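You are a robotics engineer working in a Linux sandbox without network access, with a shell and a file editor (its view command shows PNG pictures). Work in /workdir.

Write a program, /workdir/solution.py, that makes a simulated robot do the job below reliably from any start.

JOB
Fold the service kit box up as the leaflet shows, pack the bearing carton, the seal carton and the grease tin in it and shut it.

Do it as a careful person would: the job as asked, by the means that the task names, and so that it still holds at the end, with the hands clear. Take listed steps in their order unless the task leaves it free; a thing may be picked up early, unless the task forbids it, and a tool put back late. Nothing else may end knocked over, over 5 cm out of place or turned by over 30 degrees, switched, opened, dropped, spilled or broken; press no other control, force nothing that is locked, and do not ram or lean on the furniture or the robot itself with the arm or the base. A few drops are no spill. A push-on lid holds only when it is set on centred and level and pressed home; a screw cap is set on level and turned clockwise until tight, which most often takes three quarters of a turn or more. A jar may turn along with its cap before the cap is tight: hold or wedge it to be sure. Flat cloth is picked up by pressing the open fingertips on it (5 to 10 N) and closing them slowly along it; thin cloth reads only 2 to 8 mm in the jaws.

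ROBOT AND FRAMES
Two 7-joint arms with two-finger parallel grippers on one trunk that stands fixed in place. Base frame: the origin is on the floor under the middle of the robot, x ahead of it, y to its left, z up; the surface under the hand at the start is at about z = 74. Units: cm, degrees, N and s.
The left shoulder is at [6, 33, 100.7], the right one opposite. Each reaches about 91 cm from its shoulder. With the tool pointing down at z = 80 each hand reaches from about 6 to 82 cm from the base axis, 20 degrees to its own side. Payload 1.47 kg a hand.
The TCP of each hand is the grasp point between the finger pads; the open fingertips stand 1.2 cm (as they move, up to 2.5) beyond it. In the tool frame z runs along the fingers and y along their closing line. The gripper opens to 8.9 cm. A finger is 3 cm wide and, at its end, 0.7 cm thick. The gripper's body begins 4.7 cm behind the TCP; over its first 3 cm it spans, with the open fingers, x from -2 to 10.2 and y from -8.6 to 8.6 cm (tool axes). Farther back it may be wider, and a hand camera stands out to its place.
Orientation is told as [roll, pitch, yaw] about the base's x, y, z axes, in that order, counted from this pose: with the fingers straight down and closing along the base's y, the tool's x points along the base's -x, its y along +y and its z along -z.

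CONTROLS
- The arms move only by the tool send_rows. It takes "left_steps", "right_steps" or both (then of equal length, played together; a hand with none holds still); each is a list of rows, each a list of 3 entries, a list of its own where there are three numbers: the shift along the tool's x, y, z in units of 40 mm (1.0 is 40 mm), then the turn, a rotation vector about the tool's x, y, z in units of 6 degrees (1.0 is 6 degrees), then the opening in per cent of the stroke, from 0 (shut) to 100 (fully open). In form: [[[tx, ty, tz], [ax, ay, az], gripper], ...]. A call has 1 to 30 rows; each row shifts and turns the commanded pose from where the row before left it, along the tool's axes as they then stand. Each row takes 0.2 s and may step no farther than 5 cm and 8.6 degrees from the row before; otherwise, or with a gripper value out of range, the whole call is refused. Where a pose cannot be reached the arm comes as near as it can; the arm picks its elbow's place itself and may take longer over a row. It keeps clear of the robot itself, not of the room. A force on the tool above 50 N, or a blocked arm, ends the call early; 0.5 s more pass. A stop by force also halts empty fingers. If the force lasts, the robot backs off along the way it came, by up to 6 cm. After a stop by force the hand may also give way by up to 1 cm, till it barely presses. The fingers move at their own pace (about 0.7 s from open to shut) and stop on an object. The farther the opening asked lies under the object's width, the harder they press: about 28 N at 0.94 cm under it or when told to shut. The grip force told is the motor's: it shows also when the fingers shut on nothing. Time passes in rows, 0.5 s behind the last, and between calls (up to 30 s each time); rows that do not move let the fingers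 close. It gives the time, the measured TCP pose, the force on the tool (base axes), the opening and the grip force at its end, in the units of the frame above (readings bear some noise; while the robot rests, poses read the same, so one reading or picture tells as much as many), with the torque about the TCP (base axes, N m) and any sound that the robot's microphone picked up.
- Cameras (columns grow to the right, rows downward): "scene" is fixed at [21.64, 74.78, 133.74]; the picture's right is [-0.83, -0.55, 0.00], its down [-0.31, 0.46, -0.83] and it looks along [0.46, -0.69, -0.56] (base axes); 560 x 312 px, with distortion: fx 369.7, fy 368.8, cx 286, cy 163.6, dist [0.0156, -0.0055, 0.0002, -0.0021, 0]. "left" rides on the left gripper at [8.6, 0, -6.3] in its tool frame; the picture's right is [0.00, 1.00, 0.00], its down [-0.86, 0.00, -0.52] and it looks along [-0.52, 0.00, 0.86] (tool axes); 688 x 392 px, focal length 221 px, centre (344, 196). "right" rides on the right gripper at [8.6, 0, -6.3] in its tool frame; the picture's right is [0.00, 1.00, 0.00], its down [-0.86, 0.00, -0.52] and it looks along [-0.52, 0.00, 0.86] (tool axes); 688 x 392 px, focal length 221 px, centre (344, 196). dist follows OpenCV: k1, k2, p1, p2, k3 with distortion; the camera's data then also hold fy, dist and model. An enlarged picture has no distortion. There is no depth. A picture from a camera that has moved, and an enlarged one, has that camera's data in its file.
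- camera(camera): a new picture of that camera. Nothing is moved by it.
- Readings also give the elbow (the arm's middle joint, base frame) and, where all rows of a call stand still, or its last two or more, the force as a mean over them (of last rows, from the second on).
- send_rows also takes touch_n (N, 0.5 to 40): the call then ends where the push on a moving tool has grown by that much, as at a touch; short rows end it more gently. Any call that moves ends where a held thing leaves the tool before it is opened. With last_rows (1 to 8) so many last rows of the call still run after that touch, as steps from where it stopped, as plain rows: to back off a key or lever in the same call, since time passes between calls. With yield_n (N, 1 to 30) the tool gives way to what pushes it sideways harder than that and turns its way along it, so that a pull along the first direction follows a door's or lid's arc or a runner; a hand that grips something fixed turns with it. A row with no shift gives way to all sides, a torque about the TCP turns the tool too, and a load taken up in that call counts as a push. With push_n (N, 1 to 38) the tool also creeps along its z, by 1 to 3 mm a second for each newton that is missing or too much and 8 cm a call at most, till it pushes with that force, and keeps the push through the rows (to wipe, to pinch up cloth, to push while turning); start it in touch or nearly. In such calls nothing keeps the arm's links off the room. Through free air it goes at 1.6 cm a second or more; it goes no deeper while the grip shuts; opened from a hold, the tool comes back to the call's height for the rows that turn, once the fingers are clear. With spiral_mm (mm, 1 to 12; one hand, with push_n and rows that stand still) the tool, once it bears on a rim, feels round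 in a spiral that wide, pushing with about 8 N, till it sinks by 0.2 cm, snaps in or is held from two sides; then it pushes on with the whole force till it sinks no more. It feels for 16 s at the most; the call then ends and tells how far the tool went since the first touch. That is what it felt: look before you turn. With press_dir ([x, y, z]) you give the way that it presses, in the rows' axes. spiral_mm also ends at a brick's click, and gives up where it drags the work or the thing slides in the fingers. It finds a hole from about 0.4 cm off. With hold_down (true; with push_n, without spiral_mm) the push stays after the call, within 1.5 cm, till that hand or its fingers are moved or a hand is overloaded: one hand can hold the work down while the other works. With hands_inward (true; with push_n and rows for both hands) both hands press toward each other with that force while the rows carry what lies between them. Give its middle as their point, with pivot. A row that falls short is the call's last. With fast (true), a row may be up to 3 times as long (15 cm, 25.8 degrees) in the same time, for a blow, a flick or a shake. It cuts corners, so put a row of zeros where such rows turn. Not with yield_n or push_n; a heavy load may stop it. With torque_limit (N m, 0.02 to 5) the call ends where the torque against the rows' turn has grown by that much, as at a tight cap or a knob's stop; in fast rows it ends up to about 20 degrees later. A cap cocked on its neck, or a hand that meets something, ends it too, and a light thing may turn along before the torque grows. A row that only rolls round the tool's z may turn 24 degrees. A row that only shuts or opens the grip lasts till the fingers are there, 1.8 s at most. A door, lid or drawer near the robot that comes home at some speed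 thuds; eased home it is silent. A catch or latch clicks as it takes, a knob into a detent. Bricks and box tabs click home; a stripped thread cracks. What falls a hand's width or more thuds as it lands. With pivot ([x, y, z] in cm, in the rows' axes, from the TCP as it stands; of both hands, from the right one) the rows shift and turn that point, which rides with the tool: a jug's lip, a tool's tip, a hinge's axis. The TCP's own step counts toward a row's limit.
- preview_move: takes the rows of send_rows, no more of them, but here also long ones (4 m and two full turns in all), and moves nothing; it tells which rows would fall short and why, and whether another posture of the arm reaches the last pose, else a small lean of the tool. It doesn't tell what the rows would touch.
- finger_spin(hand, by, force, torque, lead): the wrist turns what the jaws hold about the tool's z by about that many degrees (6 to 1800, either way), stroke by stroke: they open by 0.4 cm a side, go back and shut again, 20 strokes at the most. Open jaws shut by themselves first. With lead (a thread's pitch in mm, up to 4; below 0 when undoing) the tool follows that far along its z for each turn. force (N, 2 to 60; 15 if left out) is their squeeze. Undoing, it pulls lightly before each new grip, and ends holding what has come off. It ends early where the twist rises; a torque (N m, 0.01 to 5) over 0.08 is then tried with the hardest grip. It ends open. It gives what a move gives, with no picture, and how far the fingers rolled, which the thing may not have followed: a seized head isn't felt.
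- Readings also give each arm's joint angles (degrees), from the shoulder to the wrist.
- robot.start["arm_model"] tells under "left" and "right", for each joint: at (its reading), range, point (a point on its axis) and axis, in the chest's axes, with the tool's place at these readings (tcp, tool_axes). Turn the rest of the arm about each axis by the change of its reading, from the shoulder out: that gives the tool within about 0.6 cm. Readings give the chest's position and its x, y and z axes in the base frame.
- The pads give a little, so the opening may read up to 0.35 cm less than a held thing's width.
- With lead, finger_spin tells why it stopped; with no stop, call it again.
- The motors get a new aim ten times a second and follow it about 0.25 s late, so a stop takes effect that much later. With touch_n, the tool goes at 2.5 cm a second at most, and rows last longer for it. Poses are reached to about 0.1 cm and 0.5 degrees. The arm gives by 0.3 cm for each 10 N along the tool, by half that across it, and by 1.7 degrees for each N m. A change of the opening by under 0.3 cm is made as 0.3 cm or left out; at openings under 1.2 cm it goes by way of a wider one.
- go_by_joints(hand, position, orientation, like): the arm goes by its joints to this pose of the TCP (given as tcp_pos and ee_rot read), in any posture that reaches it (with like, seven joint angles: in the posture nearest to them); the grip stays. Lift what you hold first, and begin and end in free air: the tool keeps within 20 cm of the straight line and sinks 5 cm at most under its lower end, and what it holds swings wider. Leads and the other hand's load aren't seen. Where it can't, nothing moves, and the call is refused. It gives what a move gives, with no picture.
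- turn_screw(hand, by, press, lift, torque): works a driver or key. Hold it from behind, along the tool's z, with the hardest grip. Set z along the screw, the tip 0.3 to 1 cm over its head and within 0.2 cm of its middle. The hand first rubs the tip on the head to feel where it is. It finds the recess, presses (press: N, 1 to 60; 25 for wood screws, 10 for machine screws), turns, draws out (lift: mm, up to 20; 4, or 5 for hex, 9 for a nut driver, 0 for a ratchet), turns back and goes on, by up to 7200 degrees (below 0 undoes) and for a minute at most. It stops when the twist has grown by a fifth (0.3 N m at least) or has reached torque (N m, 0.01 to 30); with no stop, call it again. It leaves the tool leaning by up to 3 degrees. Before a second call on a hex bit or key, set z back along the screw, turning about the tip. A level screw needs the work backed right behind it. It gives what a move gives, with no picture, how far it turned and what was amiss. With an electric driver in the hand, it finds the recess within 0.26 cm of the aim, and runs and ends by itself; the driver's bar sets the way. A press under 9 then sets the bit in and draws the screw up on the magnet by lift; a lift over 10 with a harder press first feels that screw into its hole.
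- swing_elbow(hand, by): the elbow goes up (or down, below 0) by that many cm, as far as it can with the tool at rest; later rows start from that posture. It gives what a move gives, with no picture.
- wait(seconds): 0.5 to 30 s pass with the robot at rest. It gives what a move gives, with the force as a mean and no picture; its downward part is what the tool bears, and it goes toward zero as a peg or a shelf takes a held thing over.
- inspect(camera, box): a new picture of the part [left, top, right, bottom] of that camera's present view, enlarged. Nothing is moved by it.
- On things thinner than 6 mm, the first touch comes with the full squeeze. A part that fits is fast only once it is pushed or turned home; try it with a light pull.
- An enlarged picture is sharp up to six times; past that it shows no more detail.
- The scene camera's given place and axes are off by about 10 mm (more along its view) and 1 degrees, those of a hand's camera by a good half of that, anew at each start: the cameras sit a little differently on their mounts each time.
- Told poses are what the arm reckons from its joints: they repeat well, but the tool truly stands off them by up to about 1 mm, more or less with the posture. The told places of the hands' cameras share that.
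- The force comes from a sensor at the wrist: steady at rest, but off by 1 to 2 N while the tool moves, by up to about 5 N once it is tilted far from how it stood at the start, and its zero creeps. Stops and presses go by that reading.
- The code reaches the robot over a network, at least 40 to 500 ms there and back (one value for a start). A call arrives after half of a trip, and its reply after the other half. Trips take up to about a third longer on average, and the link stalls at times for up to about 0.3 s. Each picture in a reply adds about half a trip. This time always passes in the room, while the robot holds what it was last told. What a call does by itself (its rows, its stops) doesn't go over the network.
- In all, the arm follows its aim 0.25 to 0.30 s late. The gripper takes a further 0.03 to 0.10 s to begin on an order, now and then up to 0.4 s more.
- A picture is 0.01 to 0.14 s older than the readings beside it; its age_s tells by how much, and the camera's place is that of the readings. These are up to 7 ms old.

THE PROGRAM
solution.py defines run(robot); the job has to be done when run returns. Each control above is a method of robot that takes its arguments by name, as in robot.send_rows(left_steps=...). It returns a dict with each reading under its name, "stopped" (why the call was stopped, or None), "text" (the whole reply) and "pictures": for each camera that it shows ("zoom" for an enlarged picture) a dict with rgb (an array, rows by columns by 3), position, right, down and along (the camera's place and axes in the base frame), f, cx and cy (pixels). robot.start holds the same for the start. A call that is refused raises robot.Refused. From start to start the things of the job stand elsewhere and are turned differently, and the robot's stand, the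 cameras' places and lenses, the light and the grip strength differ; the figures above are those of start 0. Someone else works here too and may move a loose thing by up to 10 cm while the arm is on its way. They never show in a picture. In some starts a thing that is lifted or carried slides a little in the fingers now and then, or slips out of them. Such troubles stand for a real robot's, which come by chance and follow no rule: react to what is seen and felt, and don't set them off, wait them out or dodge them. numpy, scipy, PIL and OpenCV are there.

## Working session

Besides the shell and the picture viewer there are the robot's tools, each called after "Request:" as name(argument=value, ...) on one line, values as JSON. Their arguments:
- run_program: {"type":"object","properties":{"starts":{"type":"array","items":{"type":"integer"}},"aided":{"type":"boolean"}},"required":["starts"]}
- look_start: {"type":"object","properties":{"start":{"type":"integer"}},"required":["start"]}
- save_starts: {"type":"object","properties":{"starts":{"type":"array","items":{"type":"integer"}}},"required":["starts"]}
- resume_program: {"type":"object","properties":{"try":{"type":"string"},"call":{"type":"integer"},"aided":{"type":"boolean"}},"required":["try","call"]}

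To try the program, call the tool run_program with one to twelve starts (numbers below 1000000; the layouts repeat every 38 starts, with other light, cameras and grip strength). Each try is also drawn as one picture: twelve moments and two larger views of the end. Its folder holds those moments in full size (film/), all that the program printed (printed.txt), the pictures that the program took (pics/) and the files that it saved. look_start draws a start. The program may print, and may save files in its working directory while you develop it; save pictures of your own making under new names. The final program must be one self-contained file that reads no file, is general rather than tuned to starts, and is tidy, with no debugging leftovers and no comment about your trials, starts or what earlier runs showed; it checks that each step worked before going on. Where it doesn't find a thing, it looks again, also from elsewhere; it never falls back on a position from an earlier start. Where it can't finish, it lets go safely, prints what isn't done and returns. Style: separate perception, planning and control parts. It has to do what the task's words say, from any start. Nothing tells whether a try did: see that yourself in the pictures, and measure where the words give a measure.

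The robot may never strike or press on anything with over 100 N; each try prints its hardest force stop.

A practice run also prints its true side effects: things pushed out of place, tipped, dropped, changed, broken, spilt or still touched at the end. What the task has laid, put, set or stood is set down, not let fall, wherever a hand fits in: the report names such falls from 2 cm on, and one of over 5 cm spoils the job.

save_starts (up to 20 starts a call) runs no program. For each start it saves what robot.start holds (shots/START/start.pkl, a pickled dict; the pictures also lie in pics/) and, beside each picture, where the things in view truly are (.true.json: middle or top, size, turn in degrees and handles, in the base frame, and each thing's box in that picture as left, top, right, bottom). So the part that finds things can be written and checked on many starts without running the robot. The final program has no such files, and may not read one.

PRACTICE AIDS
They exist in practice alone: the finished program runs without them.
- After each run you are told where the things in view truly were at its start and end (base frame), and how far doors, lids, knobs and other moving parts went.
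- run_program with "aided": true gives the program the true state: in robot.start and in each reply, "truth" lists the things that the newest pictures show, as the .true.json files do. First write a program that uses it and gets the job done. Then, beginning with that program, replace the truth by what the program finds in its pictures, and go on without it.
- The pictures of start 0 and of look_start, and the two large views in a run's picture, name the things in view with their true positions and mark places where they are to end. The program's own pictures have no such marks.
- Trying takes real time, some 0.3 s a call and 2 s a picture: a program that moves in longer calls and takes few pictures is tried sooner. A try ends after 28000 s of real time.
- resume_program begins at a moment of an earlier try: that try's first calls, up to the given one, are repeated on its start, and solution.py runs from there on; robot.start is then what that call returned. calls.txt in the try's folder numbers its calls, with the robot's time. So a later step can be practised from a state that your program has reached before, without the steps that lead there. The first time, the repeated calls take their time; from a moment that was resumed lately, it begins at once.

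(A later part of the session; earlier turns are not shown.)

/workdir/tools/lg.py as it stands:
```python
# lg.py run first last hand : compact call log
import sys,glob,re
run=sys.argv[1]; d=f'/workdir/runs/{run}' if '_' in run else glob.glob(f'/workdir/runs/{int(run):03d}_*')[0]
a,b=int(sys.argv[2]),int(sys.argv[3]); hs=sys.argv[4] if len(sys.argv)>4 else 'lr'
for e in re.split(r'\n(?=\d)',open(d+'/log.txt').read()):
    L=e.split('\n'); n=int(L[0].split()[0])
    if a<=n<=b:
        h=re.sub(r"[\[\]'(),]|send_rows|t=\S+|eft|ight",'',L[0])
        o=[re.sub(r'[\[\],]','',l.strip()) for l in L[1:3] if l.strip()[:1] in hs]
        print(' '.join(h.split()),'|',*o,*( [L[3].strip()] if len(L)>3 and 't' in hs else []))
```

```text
truly, at the start (base frame, cm): service kit box middle [53.8, -8.4, 74.1], turned 17.0 degrees; bearing carton middle [73.9, -28.3, 74.8], turned -45.0 degrees; service kit box inside top [53.7, -8.3, 74.3], turned 17.0 degrees; seal carton middle [46.4, -31.2, 74.8], turned -45.0 degrees; grease tin middle [48.9, 29.4, 74.9], turned 27.0 degrees; service kit box lid middle [48.2, 10.4, 74.1], turned to 0.0 degrees (shut 90.0, open 0.0); service kit box lid flap middle [45.5, 19.1, 74.1], turned to 0.0 degrees (shut 90.0, open 0.0); service kit box right lid wing middle [57.8, 13.5, 74.1], turned to 0.0 degrees (shut 90.0, open 0.0); service kit box back wall middle [50.9, 1.2, 74.1], turned to -0.0 degrees (shut 90.0, open 0.0); service kit box left lid wing middle [38.4, 7.7, 74.1], turned to 0.0 degrees (shut 90.0, open 0.0); service kit box right back ear middle [61.5, 4.3, 74.1], turned to 0.0 degrees (shut 90.0, open 0.0); service kit box left back ear middle [40.3, -2.0, 74.1], turned to 0.0 degrees (shut 90.0, open 0.0); service kit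 box left front ear middle [46.1, -21.3, 74.1], turned to 0.0 degrees (shut 90.0, open 0.0); service kit box inner wall middle [57.9, -22.3, 74.1], turned to 0.0 degrees (shut 90.0, open 0.0); service kit box wall top middle [57.3, -20.2, 74.1], turned to 0.0 degrees (shut 90.0, open 0.0); service kit box front wall middle [56.6, -18.1, 74.1], turned to -0.0 degrees (shut 90.0, open 0.0)
truly, at the end (base frame, cm): service kit box middle [54.7, 5.1, 74.2], turned -1.0 degrees; bearing carton middle [73.9, -28.3, 74.8], turned -45.0 degrees; service kit box inside top [54.7, 5.3, 74.3], turned -1.0 degrees; seal carton middle [46.2, -36.2, 74.8], turned -45.0 degrees; grease tin middle [49.9, 38.8, 74.9], turned 33.0 degrees; service kit box inner wall middle [54.5, -7.8, 78.1], turned to -0.2 degrees (shut 90.0, open 0.0); service kit box wall top middle [54.5, -6.5, 76.4], turned to 24.2 degrees (shut 90.0, open 0.0); service kit box left front ear middle [47.7, -2.9, 76.2], turned to 81.7 degrees (shut 90.0, open 0.0); service kit box front wall middle [54.6, -4.7, 75.1], turned to 30.4 degrees (shut 90.0, open 0.0); service kit box right front ear middle [61.5, -3.0, 76.1], turned to 84.3 degrees (shut 90.0, open 0.0); service kit box left side middle [45.5, 5.3, 76.1], turned to 86.4 degrees (shut 90.0, open 0.0); service kit box right side middle [63.9, 5.0, 76.1], turned to 88.2 degrees (shut 90.0, open 0.0); service kit box left back ear middle [47.7, 13.4, 76.2], turned to 82.5 degrees (shut 90.0, open 0.0); service kit box right back ear middle [61.9, 13.1, 76.1], turned to 83.3 degrees (shut 90.0, open 0.0); service kit box back wall middle [54.9, 15.2, 74.2], turned to -0.0 degrees (shut 90.0, open 0.0); leaflet middle [82.7, 2.8, 87.3], turned -93.0 degrees
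truly, parts that move: service kit box lid turns from 90 (shut) to 0 (open) degrees: 0 at the start, -0.1 to 1 on the way, 0.1 at the end; service kit box lid flap turns from 90 (shut) to 0 (open) degrees: 0 at the start, 0 to 0.1 on the way, 0.1 at the end; service kit box right lid wing turns from 90 (shut) to 0 (open) degrees: 0 at the start, 0 to 4.2 on the way, 1.3 at the end; service kit box back wall turns from 90 (shut) to 0 (open) degrees: -0 at the start, -1 to 12.6 on the way, -0 at the end; service kit box left lid wing turns from 90 (shut) to 0 (open) degrees: 0 at the start, 0 to 3 on the way, 1.4 at the end; service kit box right back ear turns from 90 (shut) to 0 (open) degrees: 0 at the start, -78.9 to 158 on the way, 83.3 at the end; service kit box left back ear turns from 90 (shut) to 0 (open) degrees: 0 at the start, -78.9 to 158.2 on the way, 82.5 at the end; service kit box left front ear turns from 90 (shut) to 0 (open) degrees: 0 at the start, -78.9 to 157.9 on the way, 81.7 at the end
  look@244 BAD (217, 76) [ 0.01  0.16 -0.22]
   STOP@335 stopped in row 5 (left hand): the force on the tool passed its limit at 50 N (the readings are from after the 
   STOP@414 stopped in row 4 (left hand): the force on the tool passed its limit at 50 N (the readings are from after the 
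  look@415 BAD (62, 33) [-0.62 -2.44  0.47] fS=84/88 FW=48/49 WT=80/30 IW=98/-0
   STOP@423 stopped in row 12 (right hand): the force on the tool passed its limit at 50 N (the readings are from after th
   STOP@433 stopped in row 2 (left hand): the force on the tool passed its limit at 50 N (the readings are from after the 
  look@448 BAD (83, 42) [-0.41 -5.15 -0.08] fS=83/88 FW=78/30 WT=90/24 IW=89/-0
Stopped: locking the front wall did not work. Not done: roll the front wall over and lock it; fold the wings and the flap; fold the back wall; pack th
end fS=88 nS=86 fFE=84 nFE=82 fBE=83 nBE=82 FW=30 WT=24 cpu 31

start 20: the program ran to its end; ended at 1132 s after 616 calls; force stops 0; side effects: none; picture: runs/065_start20/film.png
truly, at the start (base frame, cm): service kit box middle [59.9, 4.1, 74.1], turned 5.0 degrees; bearing carton middle [64.0, -21.9, 74.8], turned 121.0 degrees; service kit box inside top [59.8, 4.3, 74.3], turned 5.0 degrees; seal carton middle [49.8, -37.8, 74.8], turned -164.0 degrees; grease tin middle [63.7, 40.3, 74.9], turned 123.0 degrees; service kit box left front ear middle [49.8, -7.0, 74.1], turned to 0.0 degrees (shut 90.0, open 0.0); service kit box left lid wing middle [47.9, 23.0, 74.1], turned to 0.0 degrees (shut 90.0, open 0.0); service kit box left back ear middle [47.9, 13.0, 74.1], turned to 0.0 degrees (shut 90.0, open 0.0); service kit box inner wall middle [61.2, -10.3, 74.1], turned to 0.0 degrees (shut 90.0, open 0.0); service kit box lid middle [58.0, 23.7, 74.1], turned to 0.0 degrees (shut 90.0, open 0.0); service kit box wall top middle [61.0, -8.1, 74.1], turned to 0.0 degrees (shut 90.0, open 0.0); service kit box left side middle [48.8, 3.1, 74.1], turned to 0.0 degrees (shut 90.0, open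 0.0); service kit box back wall middle [58.9, 14.2, 74.1], turned to -0.0 degrees (shut 90.0, open 0.0); service kit box front wall middle [60.8, -5.9, 74.1], turned to -0.0 degrees (shut 90.0, open 0.0); service kit box lid flap middle [57.2, 32.7, 74.1], turned to 0.0 degrees (shut 90.0, open 0.0); service kit box right lid wing middle [68.1, 24.9, 74.1], turned to 0.0 degrees (shut 90.0, open 0.0)
truly, at the end (base frame, cm): service kit box inside top [55.7, -4.9, 74.3], turned 1.0 degrees; service kit box wall top middle [55.8, -13.0, 77.9], turned to 91.9 degrees (shut 90.0, open 0.0); service kit box front wall middle [55.8, -13.3, 76.1], turned to 89.2 degrees (shut 90.0, open 0.0); service kit box inner wall middle [55.8, -12.6, 76.1], turned to 87.0 degrees (shut 90.0, open 0.0); service kit box lid middle [55.7, -4.5, 77.6], turned to 93.3 degrees (shut 90.0, open 0.0); service kit box left lid wing middle [47.2, -4.9, 76.2], turned to 100.7 degrees (shut 90.0, open 0.0); service kit box left side middle [46.5, -5.3, 76.1], turned to 89.3 degrees (shut 90.0, open 0.0); service kit box right side middle [64.8, -4.9, 76.1], turned to 89.3 degrees (shut 90.0, open 0.0); service kit box back wall middle [55.5, 3.1, 76.1], turned to 89.2 degrees (shut 90.0, open 0.0); leaflet middle [87.0, -10.1, 87.3], turned -82.0 degrees
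truly, parts that move: service kit box left front ear turns from 90 (shut) to 0 (open) degrees: 0 at the start, -78.9 to 157.6 on the way, 89.5 at the end; service kit box left lid wing turns from 90 (shut) to 0 (open) degrees: 0 at the start, -0.1 to 172 on the way, 100.7 at the end; service kit box left back ear turns from 90 (shut) to 0 (open) degrees: 0 at the start, -78.9 to 159.2 on the way, 89.4 at the end; service kit box inner wall turns from 90 (shut) to 0 (open) degrees: 0 at the start, -1.5 to 104.4 on the way, 87 at the end; service kit box lid turns from 90 (shut) to 0 (open) degrees: 0 at the start, -1.1 to 93.3 on the way, 93.3 at the end; service kit box wall top turns from 90 (shut) to 0 (open) degrees: 0 at the start, 0 to 98.4 on the way, 91.9 at the end; service kit box left side turns from 90 (shut) to 0 (open) degrees: 0 at the start, 0 to 160.7 on the way, 89.3 at the end; service kit box back wall turns from 90 (shut) to 0 (open) degrees: -0 at the start, -1.8 to 90.7 on the way, 89.2 at the end
The box is folded, packed and shut.
end fS=89 nS=89 fFE=90 nFE=90 fBE=89 nBE=89 FW=89 WT=92 IW=87 BW=89 LID=93 fW=101 nW=101 FL=87 cpu 46

start 7: the program ran to its end; ended at 1302 s after 632 calls; force stops 0; side effects: none; picture: runs/065_start7/film.png
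truly, at the start (base frame, cm): service kit box middle [51.8, 0.1, 74.1], turned 18.0 degrees; bearing carton middle [62.3, -24.8, 74.8], turned 40.0 degrees; service kit box inside top [51.8, 0.2, 74.3], turned 18.0 degrees; seal carton middle [53.3, -22.7, 74.8], turned 141.0 degrees; grease tin middle [59.9, 34.4, 74.9], turned 180.0 degrees; service kit box left front ear middle [44.4, -13.0, 74.1], turned to 0.0 degrees (shut 90.0, open 0.0); service kit box inner wall middle [56.2, -13.8, 74.1], turned to 0.0 degrees (shut 90.0, open 0.0); service kit box wall top middle [55.6, -11.7, 74.1], turned to 0.0 degrees (shut 90.0, open 0.0); service kit box front wall middle [54.9, -9.5, 74.1], turned to -0.0 degrees (shut 90.0, open 0.0); service kit box left side middle [41.3, -3.3, 74.1], turned to 0.0 degrees (shut 90.0, open 0.0); service kit box lid middle [45.9, 18.8, 74.1], turned to 0.0 degrees (shut 90.0, open 0.0); service kit box left lid wing middle [36.1, 16.0, 74.1], turned to 0.0 degrees (shut 90.0, open 0.0); service kit box right front ear middle [65.4, -6.3, 74.1], turned to 0.0 degrees (shut 90.0, open 0.0); service kit box lid flap middle [43.1, 27.5, 74.1], turned to 0.0 degrees (shut 90.0, open 0.0); service kit box back wall middle [48.8, 9.7, 74.1], turned to -0.0 degrees (shut 90.0, open 0.0); service kit box left back ear middle [38.3, 6.3, 74.1], turned to 0.0 degrees (shut 90.0, open 0.0)
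truly, at the end (base frame, cm): service kit box inside top [47.4, -4.6, 74.3], turned 3.0 degrees; service kit box wall top middle [47.8, -12.6, 77.9], turned to 93.8 degrees (shut 90.0, open 0.0); service kit box front wall middle [47.9, -12.9, 76.1], turned to 89.2 degrees (shut 90.0, open 0.0); service kit box inner wall middle [47.8, -12.2, 76.0], turned to 85.2 degrees (shut 90.0, open 0.0); service kit box lid middle [47.3, -4.1, 77.6], turned to 95.5 degrees (shut 90.0, open 0.0); service kit box left side middle [38.2, -5.3, 76.1], turned to 89.7 degrees (shut 90.0, open 0.0); service kit box right side middle [56.5, -4.3, 76.1], turned to 90.0 degrees (shut 90.0, open 0.0); service kit box back wall middle [46.9, 3.5, 76.1], turned to 86.9 degrees (shut 90.0, open 0.0); leaflet middle [77.1, 6.3, 87.3], turned -86.0 degrees
truly, parts that move: service kit box left front ear turns from 90 (shut) to 0 (open) degrees: 0 at the start, -78.9 to 159 on the way, 89.5 at the end; service kit box inner wall turns from 90 (shut) to 0 (open) degrees: 0 at the start, -0.2 to 105.1 on the way, 85.2 at the end; service kit box wall top turns from 90 (shut) to 0 (open) degrees: 0 at the start, 0 to 98.3 on the way, 93.8 at the end; service kit box front wall turns from 90 (shut) to 0 (open) degrees: -0 at the start, -0 to 90.7 on the way, 89.2 at the end; service kit box left side turns from 90 (shut) to 0 (open) degrees: 0 at the start, 0 to 160.9 on the way, 89.7 at the end; service kit box lid turns from 90 (shut) to 0 (open) degrees: 0 at the start, -1.2 to 95.5 on the way, 95.5 at the end; service kit box left lid wing turns from 90 (shut) to 0 (open) degrees: 0 at the start, 0 to 172 on the way, 101.2 at the end; service kit box right front ear turns from 90 (shut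) to 0 (open) degrees: 0 at the start, -78.9 to 157.9 on the way, 89.5 at the end
The box is folded, packed and shut.
end fS=90 nS=90 fFE=90 nFE=90 fBE=89 nBE=89 FW=89 WT=94 IW=85 BW=87 LID=96 fW=101 nW=101 FL=84 cpu 55
```

```bash
cd /workdir; sed -n '/== roll/,$p' runs/065_start17/dev.txt; python3 tools/lg.py 065_start17 326 345 lrt; echo; sed -n '/== roll/,/== fold the wings/p' runs/065_start5/dev.txt
```

```text
== roll the front wall over and lock it @278 t=541.4
tip_over@303 FW 48  | FW=21 
  look@311  (413, 16) [ 0.05  0.05 -0.3 ] FW=23/21
  look@315  (296, 17) [ 0.07  0.01 -0.39] fS=85/90
  look@320  (174, 4) [ 0.02  0.25 -0.19]
lift@324 FW 3  | FW=42 
  look@326  (121, 24) [-0.01  0.15 -0.12] FW=40/42
hook_front@329 105  | fS=90 nS=89 fFE=85 nFE=83 fBE=84 nBE=83 FW=35 WT=37 
  look@331  (92, 27) [-0.01  0.19 -0.03] FW=37/35 WT=31/37
   STOP@335 stopped in row 5 (left hand): the force on the tool passed its limit at 50 N (the readings are from after the 
   STOP@341 stopped in row 3 (right hand): the held thing left the tool; the commanded pose is now the measured one
roll_front@347  | fS=89 nS=88 fFE=86 nFE=84 fBE=84 nBE=83 FW=49 WT=39 
  look@349  (122, 18) [-0.24  0.04 -0.13] FW=50/49 WT=80/39 IW=98/-1
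  look@350  (123, 18) [-0.23  0.01 -0.12] FW=51/49 WT=58/39 IW=109/-1
roll_front@365  | fS=89 nS=88 fFE=86 nFE=84 fBE=84 nBE=83 FW=49 WT=39 
  look@367  (101, 22) [-0.13 -1.63 -0.13] FW=78/49 WT=78/39 IW=98/-1
seat_front@378 2.72 | fS=89 nS=88 fFE=85 nFE=84 fBE=84 nBE=83 FW=47 WT=39 
  look@380  (124, 12) [-0.27  0.06  0.04] fS=85/89 FW=45/47 WT=93/39 IW=94/-1
roll_front@395  | fS=88 nS=87 fFE=85 nFE=84 fBE=84 nBE=83 FW=49 WT=44 
  look@397  (115, 8) [-0.29  0.03 -0.37] fS=83/88 FW=48/49 WT=80/44 IW=98/0
  look@398  (142, 6) [-0.28  0.02 -0.36] fS=84/88 FW=48/49 WT=52/44 IW=-8/0
roll_front@413  | fS=88 nS=86 fFE=85 nFE=84 fBE=83 nBE=83 FW=49 WT=29 
   STOP@414 stopped in row 4 (left hand): the force on the tool passed its limit at 50 N (the readings are from after the 
  look@415 BAD (62, 33) [-0.62 -2.44  0.47] fS=84/88 FW=48/49 WT=80/30 IW=98/-0
  look@418  (164, 17) [-0.12  0.31 -0.32] fS=84/88 FW=49/49 WT=80/30 IW=98/-0
  look@419  (152, 24) [-0.13  0.27 -0.37] fS=84/88 FW=49/49 WT=53/30 IW=37/-0
   STOP@423 stopped in row 12 (right hand): the force on the tool passed its limit at 50 N (the readings are from after th
   STOP@433 stopped in row 2 (left hand): the force on the tool passed its limit at 50 N (the readings are from after the 
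roll_front@433  | fS=88 nS=86 fFE=84 nFE=82 fBE=83 nBE=82 FW=38 WT=36 
  look@435  (92, 20) [-0.35 -3.31 -0.07] fS=83/88 FW=78/38 WT=79/36 IW=98/1
seat_front@446 2.84 | fS=88 nS=86 fFE=84 nFE=82 fBE=83 nBE=82 FW=30 WT=24 
  look@448 BAD (83, 42) [-0.41 -5.15 -0.08] fS=83/88 FW=78/30 WT=90/24 IW=89/-0
  look@451  (125, 29) [-0.12 -1.01 -0.39] FW=58/30 WT=90/24 IW=89/-0
Stopped: locking the front wall did not work. Not done: roll the front wall over and lock it; fold the wings and the flap; fold the back wall; pack the cartons and the tin; shut the lid.
end fS=88 nS=86 fFE=84 nFE=82 fBE=83 nBE=82 FW=30 WT=24 cpu 31
327 go_by_joints r 0 | l p=53.28 -1.93 77.05 r=-0.1 -22.1 -88.5 F=-0.3 0.8 30.6 w=0.0 j=8 36 26 112 10 24 111 r p=53.54 -20.96 86.24 r=-0.1 0.0 -178.9 F=0.2 0.4 0.1 w=0.0 j=14 12 0 121 0 48 13 [53.28 -5.5   1.32] fS=89 nS=88 fFE=84 nFE=83 fBE=84 nBE=83 FW=42
328 r 26 | l p=53.28 -1.92 77.05 r=-0.1 -22.1 -88.5 F=0.1 0.6 30.1 w=0.0 j=8 36 26 112 10 24 111 r p=53.32 -10.48 79.66 r=0.3 -0.1 -178.8 F=-1.5 -0.6 6.9 w=0.0 j=22 24 3 115 -2 41 26 [53.28 -5.5   1.32] fS=90 nS=90 fFE=90 nFE=90 fBE=84 nBE=83 FW=91 WT=97 IW=13
329 r 13 | l p=53.28 -1.92 77.05 r=-0.1 -22.1 -88.5 F=-0.1 0.8 29.9 w=0.0 j=8 36 26 112 10 24 111 r p=53.54 -20.97 84.17 r=-0.1 -0.2 -178.8 F=0.0 0.6 0.1 w=0.0 j=13 14 1 122 0 45 13 [53.28 -5.5   1.32] fS=90 nS=89 fFE=85 nFE=83 fBE=84 nBE=83 FW=35 WT=37
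330 r 4 | l p=53.28 -1.92 77.05 r=-0.1 -22.1 -88.5 F=0.0 0.7 30.3 w=0.0 j=8 36 26 112 10 24 111 r p=53.47 -16.47 88.96 r=-0.1 -0.3 -178.8 F=-0.3 0.5 0.2 w=0.0 j=17 11 3 116 0 53 18 [53.28 -5.5   1.32] fS=90 nS=89 fFE=85 nFE=83 fBE=84 nBE=83 FW=35 WT=37
332 r 2 | l p=53.29 -1.92 77.05 r=-0.1 -22.1 -88.5 F=0.1 0.7 30.1 w=0.0 j=8 36 26 112 10 24 111 r p=53.52 -16.34 89.0 r=0.2 0.0 -178.8 F=0.2 0.4 0.4 w=8.6 j=17 11 3 116 -1 52 19 [53.28 -5.5   1.32] fS=90 nS=89 fFE=85 nFE=83 fBE=84 nBE=83 FW=35 WT=37
333 go_by_joints r 0 | l p=53.28 -1.92 77.05 r=0.0 -22.2 -88.5 F=0.2 0.3 30.4 w=0.0 j=8 36 26 112 10 24 111 r p=53.68 -21.9 89.02 r=-57.9 0.0 -178.5 F=1.0 0.0 0.2 w=8.6 j=-27 20 20 119 55 69 -43 [53.28 -5.5   1.32] fS=90 nS=89 fFE=85 nFE=83 fBE=84 nBE=83 FW=35 WT=37
334 r 19 | l p=53.28 -1.92 77.05 r=0.0 -22.2 -88.5 F=0.7 -0.2 29.8 w=0.0 j=8 36 26 112 10 24 111 r p=53.44 -12.53 81.69 r=-57.7 -0.1 -178.9 F=-0.3 -3.2 -1.5 w=8.68 j=-19 29 25 121 64 53 -48 [53.28 -5.5   1.32] fS=89 nS=88 fFE=89 nFE=89 fBE=84 nBE=83 FW=89 WT=38
335 r 6 stopped in row 5 l hand: the force on the tool passed its limit a | l p=53.42 -1.74 77.12 r=-0.2 -21.8 -88.2 F=1.0 -0.6 1.7 w=0.0 j=8 36 26 112 10 24 111 r p=53.57 -14.51 80.68 r=-62.7 0.3 -178.9 F=0.0 -0.1 -0.3 w=4.32 j=-22 33 24 119 65 58 -53 [53.38 -2.62  1.32] fS=89 nS=88 fFE=86 nFE=85 fBE=84 nBE=83 FW=49 WT=40
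336 r 23 | l p=53.42 -1.72 77.12 r=-0.2 -21.8 -88.3 F=0.5 -0.6 3.2 w=0.0 j=8 36 26 112 10 24 111 r p=53.47 -12.37 78.24 r=-6.4 0.0 -178.8 F=-0.2 0.4 -0.1 w=3.04 j=20 24 2 120 9 35 13 [53.38 -2.62  1.32] fS=89 nS=88 fFE=86 nFE=84 fBE=84 nBE=83 FW=49 WT=40
337 r 3 | l p=53.42 -1.72 77.12 r=-0.2 -21.8 -88.3 F=0.5 -0.5 3.6 w=0.0 j=8 36 26 112 10 24 111 r p=53.47 -11.91 77.72 r=-0.2 0.2 -178.9 F=-0.2 0.4 0.2 w=3.32 j=26 25 -2 117 2 37 22 [53.38 -2.62  1.32] fS=89 nS=88 fFE=86 nFE=84 fBE=84 nBE=83 FW=49 WT=40
338 r 3 | l p=53.42 -1.72 77.12 r=-0.1 -21.8 -88.3 F=0.6 -0.5 3.6 w=0.0 j=8 36 26 112 10 24 111 r p=53.52 -12.09 77.02 r=0.1 -0.3 -178.9 F=-0.1 0.4 0.1 w=3.04 j=26 26 -2 117 2 37 22 [53.38 -2.62  1.32] fS=89 nS=88 fFE=86 nFE=84 fBE=84 nBE=83 FW=49 WT=40
339 r 3 | l p=53.42 -1.72 77.12 r=-0.2 -21.8 -88.3 F=0.6 -0.7 3.4 w=0.0 j=8 36 26 112 10 24 111 r p=53.47 -12.27 77.05 r=0.0 -0.2 -178.9 F=-0.1 1.2 0.3 w=2.56 j=26 26 -2 117 2 37 21 [53.38 -2.62  1.32] fS=89 nS=88 fFE=85 nFE=84 fBE=84 nBE=83 FW=47 WT=40
340 r 3 | l p=53.42 -1.75 77.13 r=-0.1 -21.9 -88.3 F=1.0 -1.5 2.7 w=0.0 j=8 36 26 112 10 24 111 r p=53.49 -12.41 77.21 r=-0.2 -0.2 -178.8 F=0.1 2.8 1.2 w=2.12 j=25 26 -2 117 2 37 21 [53.44 -2.78  1.16] fS=89 nS=88 fFE=86 nFE=85 fBE=84 nBE=83 FW=50 WT=43
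341 r 3 stopped in row 3 r hand: the held thing l the tool; the comma | l p=53.38 -1.69 77.12 r=-0.2 -21.8 -88.3 F=0.8 -0.9 1.8 w=0.0 j=8 35 26 112 10 24 111 r p=53.51 -12.8 77.37 r=-0.2 -0.2 -179.0 F=-0.2 0.9 1.2 w=1.76 j=25 26 -2 118 2 37 21 [53.44 -3.42  1.16] fS=89 nS=88 fFE=87 nFE=86 fBE=84 nBE=83 FW=58 WT=38
342 r 1 | l p=53.39 -1.69 77.13 r=-0.2 -21.8 -88.3 F=0.5 -0.1 1.7 w=0.0 j=8 35 26 112 10 24 111 r p=53.52 -12.79 77.37 r=-0.2 -0.2 -179.0 F=0.3 -0.6 2.8 w=1.76 j=25 26 -2 118 2 37 21 [53.46 -3.42  1.16] fS=89 nS=88 fFE=87 nFE=86 fBE=84 nBE=83 FW=58 WT=38
343 r 3 | l p=53.39 -1.71 77.13 r=-0.2 -21.8 -88.3 F=0.9 -0.5 1.0 w=0.0 j=8 36 26 112 10 24 111 r p=53.46 -12.8 77.48 r=-0.3 0.1 -178.6 F=-0.3 1.7 2.9 w=1.32 j=25 25 -2 118 2 36 20 [53.38 -3.74  1.49] fS=89 nS=88 fFE=88 nFE=87 fBE=84 nBE=83 FW=68 WT=39
344 r 3 | l p=53.39 -1.71 77.13 r=-0.1 -21.8 -88.3 F=0.9 -0.4 0.8 w=0.0 j=8 36 26 112 10 24 111 r p=53.52 -12.92 77.52 r=-0.3 0.4 -178.5 F=-1.0 1.5 4.7 w=1.12 j=25 25 -2 118 2 36 20 [53.42 -4.04  1.49] fS=89 nS=88 fFE=88 nFE=87 fBE=84 nBE=83 FW=71 WT=39
345 r 3 | l p=53.39 -1.71 77.13 r=-0.1 -21.8 -88.3 F=0.8 -0.3 0.8 w=0.0 j=8 36 26 112 10 24 111 r p=53.54 -13.06 77.59 r=-0.4 0.1 -178.8 F=-0.3 3.0 5.5 w=0.56 j=24 25 -2 118 2 36 20 [53.48 -4.68  1.32] fS=89 nS=88 fFE=89 nFE=89 fBE=84 nBE=83 FW=83 WT=23 IW=-3

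== roll the front wall over and lock it @241 t=539.5
tip_over@266 FW 48  | FW=21 
  look@274  (416, 20) [-0.1   0.04 -0.32] FW=22/21
  look@283  (173, 10) [-0.06  0.19 -0.14]
lift@287 FW 3  | FW=42 
  look@289  (131, 11) [-0.1   0.    0.21] FW=44/42
hook_front@292 105  | fS=90 nS=90 fFE=87 nFE=87 fBE=86 nBE=83 FW=50 WT=49 
  look@294  (138, 12) [-0.13 -0.04 -0.18] FW=50/50 WT=49/49
   STOP@299 stopped in row 20 (right hand): the held thing left the tool; the commanded pose is now the measured one
   STOP@302 stopped in row 3 (right hand): the held thing left the tool; the commanded pose is now the measured one
roll_front@311  | fS=90 nS=90 fFE=90 nFE=90 fBE=86 nBE=83 FW=89 WT=78 IW=100 
  look@313  (121, 12) [-0.13  0.03 -0.41] FW=90/89
   !!@317 heard: click, click
seat_front@324 3.97 | fS=90 nS=90 fFE=90 nFE=90 fBE=86 nBE=83 FW=89 WT=91 IW=88 
  look@326  (137, 4) [-0.02  0.05 -0.27] FW=91/89
== fold the wings and the flap @326 t=708.0
```

```bash
cd /workdir && for d in runs/06[2345]_*; do echo "${d#runs/} $(grep -A1 '^hook_front\|^roll_front' $d/dev.txt | grep -v '^--' | grep -v STOP | sed 's/fS=[0-9/]* //; s/nS=[0-9/]* //; s/[fn][FB]E=[0-9-]* //g; s/look@[0-9]* *//; s/(.*\]//; s/_front@[0-9]*//' | tr '\n' ' ' | tr -s ' ' | cut -c1-170)"; done
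```

```text
062_start0 hook 105 | FW=36 WT=40 FW=37/36 WT=37/40 roll | FW=89 WT=78 IW=100 FW=91/89 
062_start10 hook 105 | FW=34 WT=37 FW=29/35 WT=44/37 roll | FW=49 WT=55 IW=15 FW=46/49 WT=80/55 IW=98/15 roll | FW=89 WT=79 IW=100 FW=90/89 
062_start15 hook 105 | FW=38 WT=35 FW=37/38 WT=37/35 roll | FW=89 WT=77 IW=101 FW=91/89 
062_start23 hook 105 | FW=37 WT=42 FW=38/37 WT=40/42 roll | FW=89 WT=78 IW=100 FW=90/89 
062_start26 hook 105 | FW=39 WT=42 FW=39/39 WT=42/42 roll | FW=89 WT=77 IW=101 FW=94/89 
062_start4 hook 105 | FW=38 WT=38 FW=41/38 WT=34/38 roll | FW=89 WT=78 IW=101 FW=91/89 
063_start1 hook 105 | FW=48 WT=49 FW=47/48 WT=52/49 roll | FW=89 WT=78 IW=101 FW=91/89 
063_start16 hook 105 | FW=38 WT=41 FW=38/38 WT=42/41 roll | FW=89 WT=77 IW=102 FW=90/89 
063_start24 hook 105 | FW=38 WT=40 FW=39/38 WT=40/40 roll | FW=89 WT=77 IW=101 FW=91/89 
063_start29 hook 105 | FW=38 WT=37 FW=42/38 WT=30/37 roll | FW=89 WT=78 IW=101 FW=91/89 
063_start30 hook 105 | FW=38 WT=43 FW=36/38 WT=46/43 roll | FW=50 WT=52 IW=14 FW=53/50 WT=80/52 IW=98/14 roll | FW=89 WT=78 IW=101 FW=91/89 
063_start53 hook 105 | FW=34 WT=27 IW=18 FW=33/34 WT=45/27 IW=0/18 roll | FW=90 WT=71 IW=108 FW=91/90 WT=80/71 IW=98/108 
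063_start61 hook 105 | FW=35 WT=36 FW=37/35 WT=30/36 roll | FW=89 WT=78 IW=101 FW=87/89 
063_start9 hook 105 | FW=38 WT=43 FW=38/38 WT=44/43 roll | FW=89 WT=79 IW=100 FW=93/89 
064_start1 hook 105 | FW=37 WT=37 FW=40/38 WT=32/37 roll | FW=89 WT=79 IW=100 FW=91/89 
064_start18 hook 105 | FW=38 WT=37 FW=38/38 WT=36/37 roll | FW=89 WT=80 IW=98 FW=92/89 
064_start19 hook 105 | FW=36 WT=37 FW=41/36 WT=29/37 roll | FW=89 WT=78 IW=100 FW=93/89 
064_start28 hook 105 | FW=35 WT=36 FW=38/35 WT=30/36 roll | FW=89 WT=78 IW=101 FW=91/89 
064_start30 hook 105 | FW=39 WT=42 FW=41/39 WT=40/42 roll | FW=89 WT=80 IW=98 FW=90/89 
064_start36 hook 105 | FW=38 WT=41 FW=40/38 WT=38/41 roll | FW=89 WT=77 IW=102 FW=90/89 
064_start53 hook 105 | FW=49 WT=49 FW=51/49 WT=46/49 roll | FW=89 WT=81 IW=98 FW=91/89 
064_start7 
065_start11 hook 105 | FW=36 WT=37 FW=34/36 WT=38/37 roll | FW=89 WT=78 IW=101 FW=80/89 
065_start12 hook 105 | FW=35 WT=37 FW=40/35 WT=29/37 roll | FW=89 WT=79 IW=100 FW=90/89 
065_start13 hook 105 | FW=37 WT=37 FW=37/37 WT=36/37 roll | FW=89 WT=80 IW=99 FW=90/89 
065_start14 hook 105 | FW=38 WT=38 FW=43/38 WT=29/38 roll | FW=50 WT=55 IW=30 FW=47/50 WT=80/55 IW=98/30 roll | FW=89 WT=79 IW=100 FW=91/89 
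065_start17 hook 105 | FW=35 WT=37 FW=37/35 WT=31/37 roll | FW=49 WT=39 FW=50/49 WT=80/39 IW=98/-1 roll | FW=49 WT=39 FW=78/49 WT=78/39 IW=98/-1 roll | FW=49 WT=44 FW=48/49 WT=80/44 
065_start2 hook 105 | FW=38 WT=37 FW=40/38 WT=34/37 roll | FW=89 WT=77 IW=102 FW=91/89 
065_start20 hook 105 | FW=37 WT=37 FW=36/37 WT=36/37 roll | FW=89 WT=79 IW=100 FW=91/89 
065_start3 hook 105 | FW=38 WT=37 FW=40/38 WT=34/37 roll | FW=89 WT=78 IW=101 FW=90/89 
065_start5 hook 105 | FW=50 WT=49 FW=50/50 WT=49/49 roll | FW=89 WT=78 IW=100 FW=90/89 
065_start6 hook 105 | FW=38 WT=37 FW=35/38 WT=42/37 roll | FW=89 WT=78 IW=101 FW=92/89 
065_start7 hook 105 | FW=38 WT=41 FW=37/38 WT=43/41 roll | FW=89 WT=79 IW=100 FW=91/89 
065_start8 hook 105 | FW=34 WT=36 BAD FW=39/34 WT=0/36 roll | FW=52 WT=57 IW=44 FW=54/52 WT=80/57 IW=98/44 roll | FW=89 WT=78 IW=100 FW=90/89 
```

```bash
cd /workdir && python3 tools/lg.py 065_start12 262 285 rt | cut -c1-220; grep -n "hook_front\|roll_front" runs/065_start12/dev.txt
```

```text
264 l 5 | r p=54.19 -25.84 93.98 r=0.0 0.1 90.3 F=0.0 0.1 1.1 w=8.88 j=8 5 1 116 0 59 98 [54.14 -5.7   0.16] fS=88 nS=90 fFE=81 nFE=81 fBE=82 nBE=84 FW=21
265 l 6 touch_n 3.0 stopped in row 5 l hand: the force on the tool changed by as much | r p=54.19 -25.85 93.99 r=0.0 0.1 90.3 F=0.0 0.3 1.3 w=8.88 j=8 5 1 116 0 59 98 [54.16 -5.74  0.33] fS=88 nS=90 fFE=81 nFE=81 fBE=82 
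266 l 4 | r p=54.14 -25.84 94.02 r=0.0 0.1 90.3 F=0.0 0.1 1.2 w=8.88 j=8 5 1 116 0 59 98 [54.16 -5.74  0.33] fS=88 nS=90 fFE=81 nFE=81 fBE=82 nBE=84 FW=21
267 l 2 push_n np.float6427.648900101619784 | r p=54.14 -25.84 94.02 r=0.0 0.1 90.3 F=0.1 0.1 1.1 w=8.88 j=8 5 1 116 0 59 98 [54.16 -5.74  0.33] fS=88 nS=90 fFE=81 nFE=81 fBE=82 nBE=84 FW=21
269 r 2 | r p=54.1 -25.83 94.04 r=-0.1 0.1 90.3 F=0.0 -0.2 0.8 w=6.99 j=8 5 1 116 0 59 98 [54.16 -5.74  0.33] fS=88 nS=90 fFE=81 nFE=81 fBE=82 nBE=84 FW=21
270 go_by_joints r 0 | r p=54.23 -19.08 85.97 r=-15.0 -0.1 -179.6 F=-0.4 0.3 0.9 w=6.99 j=-5 13 17 122 16 44 0 [54.16 -5.74  0.33] fS=88 nS=90 fFE=81 nFE=81 fBE=82 nBE=84 FW=21
271 r 27 | r p=54.13 -10.85 84.24 r=-15.0 0.0 -179.7 F=0.4 -1.6 -0.1 w=6.99 j=3 18 18 118 13 40 10 [54.16 -5.74  0.33] fS=87 nS=87 fFE=89 nFE=89 fBE=82 nBE=84 FW=86 WT=6 IW=5
272 r 3 | r p=54.16 -13.86 85.75 r=-15.1 0.0 -179.7 F=0.3 0.2 0.7 w=6.99 j=0 15 18 120 15 42 6 [54.16 -5.74  0.33] fS=87 nS=87 fFE=82 nFE=82 fBE=82 nBE=84 FW=41
273 r 3 | r p=54.15 -16.71 89.0 r=-15.0 0.1 -179.8 F=0.2 0.6 0.7 w=0.0 j=-2 11 16 120 16 48 3 [54.16 -5.74  0.33] fS=87 nS=87 fFE=82 nFE=82 fBE=82 nBE=84 FW=41
275 go_by_joints r 0 | r p=54.24 -21.18 86.25 r=-0.1 0.0 -179.4 F=-0.1 0.1 1.1 w=0.0 j=15 13 -1 120 0 48 13 [54.16 -5.74  0.33] fS=87 nS=87 fFE=82 nFE=82 fBE=82 nBE=84 FW=41
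276 r 26 | r p=54.14 -10.75 79.71 r=0.0 -0.1 -179.6 F=-2.0 -0.4 8.5 w=0.0 j=23 25 2 114 -1 41 25 [54.16 -5.74  0.33] fS=90 nS=90 fFE=90 nFE=90 fBE=82 nBE=84 FW=91 WT=97 IW=12
277 r 13 | r p=54.17 -21.2 84.2 r=0.0 0.1 -179.6 F=-0.2 -0.3 0.9 w=0.0 j=14 14 0 121 0 45 13 [54.16 -5.74  0.33] fS=89 nS=88 fFE=83 nFE=82 fBE=82 nBE=84 FW=35 WT=37
278 r 4 | r p=54.18 -16.64 89.01 r=0.1 0.1 -179.6 F=-0.2 0.0 0.9 w=0.0 j=17 12 1 115 0 53 19 [54.16 -5.74  0.33] fS=89 nS=88 fFE=83 nFE=83 fBE=82 nBE=84 FW=35 WT=37
280 r 2 | r p=54.18 -16.59 89.03 r=0.0 0.2 -179.6 F=-0.1 0.3 1.2 w=8.56 j=18 12 1 115 0 53 19 [54.16 -5.74  0.33] fS=89 nS=88 fFE=83 nFE=83 fBE=82 nBE=84 FW=35 WT=37
281 go_by_joints r 0 | r p=54.33 -22.07 89.15 r=-57.9 0.0 -179.3 F=0.4 0.3 0.6 w=8.56 j=-28 21 21 118 55 68 -42 [54.16 -5.74  0.33] fS=89 nS=88 fFE=83 nFE=83 fBE=82 nBE=84 FW=35 WT=37
282 r 19 | r p=54.25 -12.86 81.7 r=-57.7 0.0 -179.3 F=-0.5 -3.5 1.3 w=8.65 j=-20 30 25 119 63 53 -48 [54.16 -5.74  0.33] fS=88 nS=88 fFE=89 nFE=89 fBE=82 nBE=84 FW=86 WT=38
283 r 6 | r p=54.28 -15.37 80.34 r=-68.1 -0.1 -179.3 F=0.2 -2.6 2.6 w=4.32 j=-26 38 25 116 65 62 -55 [54.24 -5.56  0.33] fS=88 nS=87 fFE=89 nFE=89 fBE=82 nBE=84 FW=86 WT=38
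284 r 23 | r p=54.27 -12.62 78.58 r=-6.6 0.1 -179.5 F=-2.5 -0.9 8.7 w=3.13 j=19 24 2 118 9 36 13 [54.26 -5.56  0.33] fS=90 nS=90 fFE=90 nFE=90 fBE=82 nBE=84 FW=87 WT=98 IW=29
285 r 3 | r p=54.34 -12.27 78.1 r=-0.1 0.2 -179.4 F=-0.4 -0.7 6.6 w=3.31 j=25 26 -2 116 2 38 22 [54.26 -5.56  0.33] fS=90 nS=90 fFE=90 nFE=90 fBE=82 nBE=84 FW=88 WT=98 IW=37
42:hook_front@277 105  | fS=89 nS=88 fFE=83 nFE=82 fBE=82 nBE=84 FW=35 WT=37 
45:roll_front@295  | fS=90 nS=90 fFE=90 nFE=90 fBE=82 nBE=84 FW=89 WT=79 IW=100 
```

```bash
cd /workdir && grep -B3 -A6 "STOP@349" runs/065_start5/dev.txt; python3 tools/lg.py 065_start5 342 353 lrt | cut -c1-330; echo; grep -B3 -A4 "STOP@410" runs/065_start3/dev.txt;  python3 tools/lg.py 065_start3 406 413 lrt | cut -c1-330;  grep -B3 -A4 "STOP@465" runs/064_start1/dev.txt
```

```text
  look@326  (137, 4) [-0.02  0.05 -0.27] FW=91/89
== fold the wings and the flap @326 t=708.0
  look@343  (202, 8) [-0.07  0.16  0.04]
   STOP@349 stopped in row 3 (left hand): the force on the tool passed its limit at 50 N (the readings are from after the 
tip_over@351 nW 37 1  | nW=5 
  look@359  (410, 15) [-0.05  0.11 -0.15] nW=5/9
  look@368 BAD (127, 54) [ 0.    0.12 -0.13]
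  look@369 BAD (126, 56) [ 0.    0.12 -0.13]
  look@371  (170, 41) [ 0.    0.41 -0.39]
tip_over@379 nW 37 1  | nW=15 
342 l 2 push_n np.float6421.46806478958595 | l p=42.32 13.14 77.02 r=7.3 -16.4 -93.0 F=0.8 -1.1 24.4 w=0.0 j=8 10 21 149 43 12 75 r p=52.98 -26.37 93.97 r=-0.2 0.0 90.1 F=0.1 0.2 0.1 w=8.88 j=18 2 -11 119 0 59 98 [52.9  -6.38 -0.66] fS=90 nS=90 fFE=90 nFE=90 fBE=86 nBE=83 FW=89 WT=91 IW=88
344 r 2 | l p=42.32 13.14 77.02 r=7.3 -16.4 -93.0 F=0.7 -0.9 24.2 w=0.0 j=8 10 21 149 43 12 75 r p=52.93 -26.39 94.04 r=-0.3 0.0 90.1 F=0.2 0.1 0.2 w=4.04 j=18 2 -11 119 0 58 98 [52.9  -6.38 -0.66] fS=90 nS=90 fFE=90 nFE=90 fBE=86 nBE=83 FW=89 WT=91 IW=88
345 go_by_joints r 0 | l p=42.32 13.14 77.02 r=7.3 -16.4 -93.0 F=1.0 -1.2 23.9 w=0.0 j=8 10 21 149 43 12 75 r p=59.58 -14.12 83.95 r=-0.1 -19.8 179.4 F=0.1 -0.1 -0.1 w=4.04 j=11 43 8 76 1 81 19 [52.88 -6.38 -0.66] fS=90 nS=90 fFE=90 nFE=90 fBE=86 nBE=83 FW=89 WT=91 IW=88
346 r 7 | l p=42.32 13.14 77.02 r=7.3 -16.4 -93.0 F=0.7 -1.0 24.5 w=0.0 j=8 10 21 149 43 12 75 r p=59.56 -14.11 78.29 r=-0.1 -19.7 179.4 F=0.2 -0.1 0.2 w=4.04 j=12 47 8 78 1 74 18 [52.88 -6.38 -0.66] fS=90 nS=90 fFE=90 nFE=90 fBE=86 nBE=83 FW=89 WT=91 IW=88
347 r 6 | l p=42.32 13.15 77.02 r=7.3 -16.4 -93.0 F=0.9 -0.9 24.4 w=0.0 j=8 10 21 149 43 12 75 r p=59.57 -14.2 78.33 r=-0.1 -19.7 179.5 F=-1.0 -2.1 0.2 w=0.96 j=12 47 8 78 0 74 18 [52.92 -6.34 -0.33] fS=90 nS=90 fFE=90 nFE=90 fBE=86 nBE=83 FW=89 WT=92 IW=89
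348 r 17 | l p=42.32 13.13 77.11 r=7.1 -16.4 -92.9 F=-1.8 -1.2 25.4 w=0.0 j=8 9 21 149 43 12 76 r p=53.89 -14.05 87.19 r=0.1 17.0 179.4 F=-0.4 0.3 -0.9 w=0.96 j=19 7 4 130 -16 28 37 [51.14 -6.3  -0.52] fS=90 nS=90 fFE=90 nFE=90 fBE=86 nBE=83 FW=89 WT=92 IW=89 nW=32
349 l 10 stopped in row 3 l hand: the force on the tool passed its limit a | l p=42.35 13.22 77.3 r=7.2 -16.3 -92.8 F=-1.2 -0.6 3.7 w=0.0 j=8 9 21 149 42 12 76 r p=54.04 -14.14 87.22 r=0.0 17.0 179.1 F=0.9 -1.6 1.3 w=0.96 j=19 7 4 130 -16 28 36 [51.18 -6.34 -0.54] fS=90 nS=90 fFE=90 nFE=90 fBE=86 nBE=83 FW=90 WT=92 IW=89 nW=24
350 r 17 | l p=42.52 13.14 77.22 r=7.3 -16.3 -92.9 F=0.1 -0.4 2.8 w=0.0 j=8 9 21 148 42 12 76 r p=59.58 -14.21 78.31 r=0.1 -19.6 179.2 F=-0.7 -0.2 0.4 w=0.96 j=12 47 8 78 1 74 18 [52.98 -6.34 -0.48] fS=90 nS=90 fFE=90 nFE=90 fBE=86 nBE=83 FW=90 WT=92 IW=89 nW=5
351 r 11 | l p=42.46 13.19 77.17 r=7.2 -16.3 -92.9 F=0.3 -0.1 2.1 w=0.0 j=8 9 21 148 42 12 76 r p=59.63 -14.19 85.25 r=0.5 -19.9 179.1 F=-0.1 -0.1 -0.2 w=4.04 j=12 42 8 74 1 83 19 [52.96 -6.3  -0.48] fS=90 nS=90 fFE=90 nFE=90 fBE=86 nBE=83 FW=89 WT=90 IW=88 nW=5
352 l 4 | l p=42.42 13.22 87.83 r=7.2 -16.3 -92.8 F=0.2 0.2 0.2 w=0.0 j=8 -10 17 147 29 33 90 r p=59.65 -14.17 85.25 r=0.5 -19.9 179.1 F=-0.1 -0.1 0.0 w=4.04 j=12 42 8 74 1 83 19 [52.96 -6.25 -0.57] fS=90 nS=90 fFE=90 nFE=90 fBE=86 nBE=83 FW=89 WT=90 IW=88 nW=9
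353 r 2 | l p=42.42 13.22 87.82 r=7.2 -16.3 -92.9 F=-0.1 0.3 -0.2 w=0.0 j=8 -10 17 147 29 33 90 r p=59.59 -14.21 88.06 r=0.5 -19.9 179.1 F=0.0 0.0 0.1 w=4.04 j=12 41 8 72 1 87 19 [52.96 -6.25 -0.57] fS=90 nS=90 fFE=90 nFE=90 fBE=86 nBE=83 FW=89 WT=90 IW=88 nW=9

  look@380  (201, 6) [-0.05  0.17 -0.12]
tip_over@388 fW 37 1  | fW=13 
  look@396  (425, 16) [-0.01  0.09 -0.41] fW=19/13
   STOP@410 stopped in row 17 (left hand): the force on the tool passed its limit at 50 N (the readings are from after the
tip_over@413 FL 43  | FL=14 
  look@421  (416, 23) [ 0.    0.13 -0.17] FL=15/14
lift@434 nW 4  | nW=43 
  look@436  (101, 6) [0.17 0.07 0.33] nW=40/43
406 r 2 | l p=55.2 24.91 76.6 r=19.2 0.2 -179.6 F=1.3 0.1 22.7 w=0.0 j=-22 27 26 124 15 32 -10 r p=55.45 -25.04 94.0 r=0.2 -0.2 89.9 F=0.4 0.3 0.0 w=4.0 j=11 8 -2 112 1 60 99 [55.52 -4.98  0.66] fS=90 nS=90 fFE=90 nFE=90 fBE=84 nBE=81 FW=89 WT=92 IW=87 fW=13 nW=13
407 go_by_joints r 0 | l p=55.2 24.91 76.6 r=19.2 0.2 -179.6 F=1.4 0.1 22.8 w=0.0 j=-22 27 26 124 15 32 -10 r p=46.33 -5.74 84.02 r=0.1 -19.8 90.6 F=0.8 0.4 0.1 w=4.0 j=4 10 26 132 25 32 98 [55.52 -4.98  0.66] fS=90 nS=90 fFE=90 nFE=90 fBE=84 nBE=81 FW=89 WT=92 IW=87 fW=13 nW=13
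408 r 7 | l p=55.2 24.91 76.6 r=19.2 0.2 -179.6 F=1.3 0.3 23.2 w=0.0 j=-22 27 26 124 15 32 -10 r p=46.37 -5.77 78.28 r=0.1 -19.8 90.6 F=0.5 0.9 0.2 w=4.0 j=5 19 25 132 25 23 95 [55.52 -4.98  0.66] fS=90 nS=90 fFE=90 nFE=90 fBE=84 nBE=81 FW=89 WT=92 IW=87 fW=13 nW=13
409 r 6 | l p=55.2 24.9 76.6 r=19.3 0.2 -179.6 F=1.1 0.0 22.8 w=0.0 j=-22 27 26 124 15 32 -10 r p=46.34 -5.75 78.3 r=0.1 -19.8 90.4 F=1.2 1.0 0.2 w=0.32 j=5 19 25 133 25 23 95 [55.44 -4.98  0.51] fS=90 nS=90 fFE=90 nFE=90 fBE=84 nBE=81 FW=89 WT=92 IW=87 fW=13 nW=13
410 r 20 stopped in row 17 l hand: the force on the tool passed its limit | l p=55.15 24.67 76.84 r=19.4 0.1 -179.7 F=-0.7 0.9 3.3 w=0.0 j=-22 26 26 124 15 32 -10 r p=46.36 0.39 93.24 r=0.5 14.1 90.1 F=-0.2 -2.6 1.3 w=0.32 j=30 20 16 96 -15 76 141 [55.44 -1.16  0.35] fS=90 nS=91 fFE=90 nFE=90 fBE=84 nBE=80 FW=89 WT=92 IW=87 fW=1
411 l 10 | l p=55.2 24.75 86.14 r=19.4 0.2 -179.8 F=-0.3 -0.2 -0.5 w=0.0 j=-24 14 28 121 18 46 -9 r p=46.31 0.6 93.16 r=0.5 13.7 90.1 F=0.2 0.4 -0.5 w=0.28 j=30 20 16 96 -15 75 141 [55.41 -0.98  0.54] fS=90 nS=91 fFE=90 nFE=90 fBE=84 nBE=80 FW=89 WT=92 IW=87 fW=13 nW=13 FL=14
412 r 16 | l p=55.18 24.75 86.14 r=19.4 0.1 -179.8 F=-0.3 -0.2 -0.3 w=0.0 j=-24 14 28 121 18 46 -9 r p=46.34 -5.43 78.27 r=-0.1 -20.0 90.3 F=0.8 1.2 2.1 w=0.28 j=6 19 25 133 26 22 95 [55.48 -4.68 -0.19] fS=90 nS=91 fFE=90 nFE=90 fBE=84 nBE=80 FW=89 WT=92 IW=87 fW=13 nW=13 FL=14
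413 r 11 | l p=55.18 24.75 86.14 r=19.4 0.1 -179.8 F=-0.3 -0.1 -0.2 w=0.0 j=-24 14 28 121 18 46 -9 r p=46.25 -5.4 85.05 r=0.0 -19.9 90.3 F=0.8 0.5 -0.3 w=4.0 j=6 9 24 132 26 33 98 [55.44 -4.61  0.44] fS=90 nS=91 fFE=90 nFE=90 fBE=84 nBE=80 FW=89 WT=92 IW=87 fW=13 nW=13 FL=14
  look@426  (367, 17) [-0.07  0.09 -0.03] nW=14/14
tip_over@443 fW 37 1  | fW=13 
  look@451  (354, 24) [-0.07  0.12 -0.31] fW=13/13
   STOP@465 stopped in row 17 (left hand): the force on the tool passed its limit at 50 N (the readings are from after the
tip_over@468 FL 43  | FL=11 
  look@476  (370, 23) [-0.11  0.11 -0.03] FL=10/11
  look@485  (142, 5) [-0.02  0.18 -0.35]
lift@489 nW 4  | nW=44 
```

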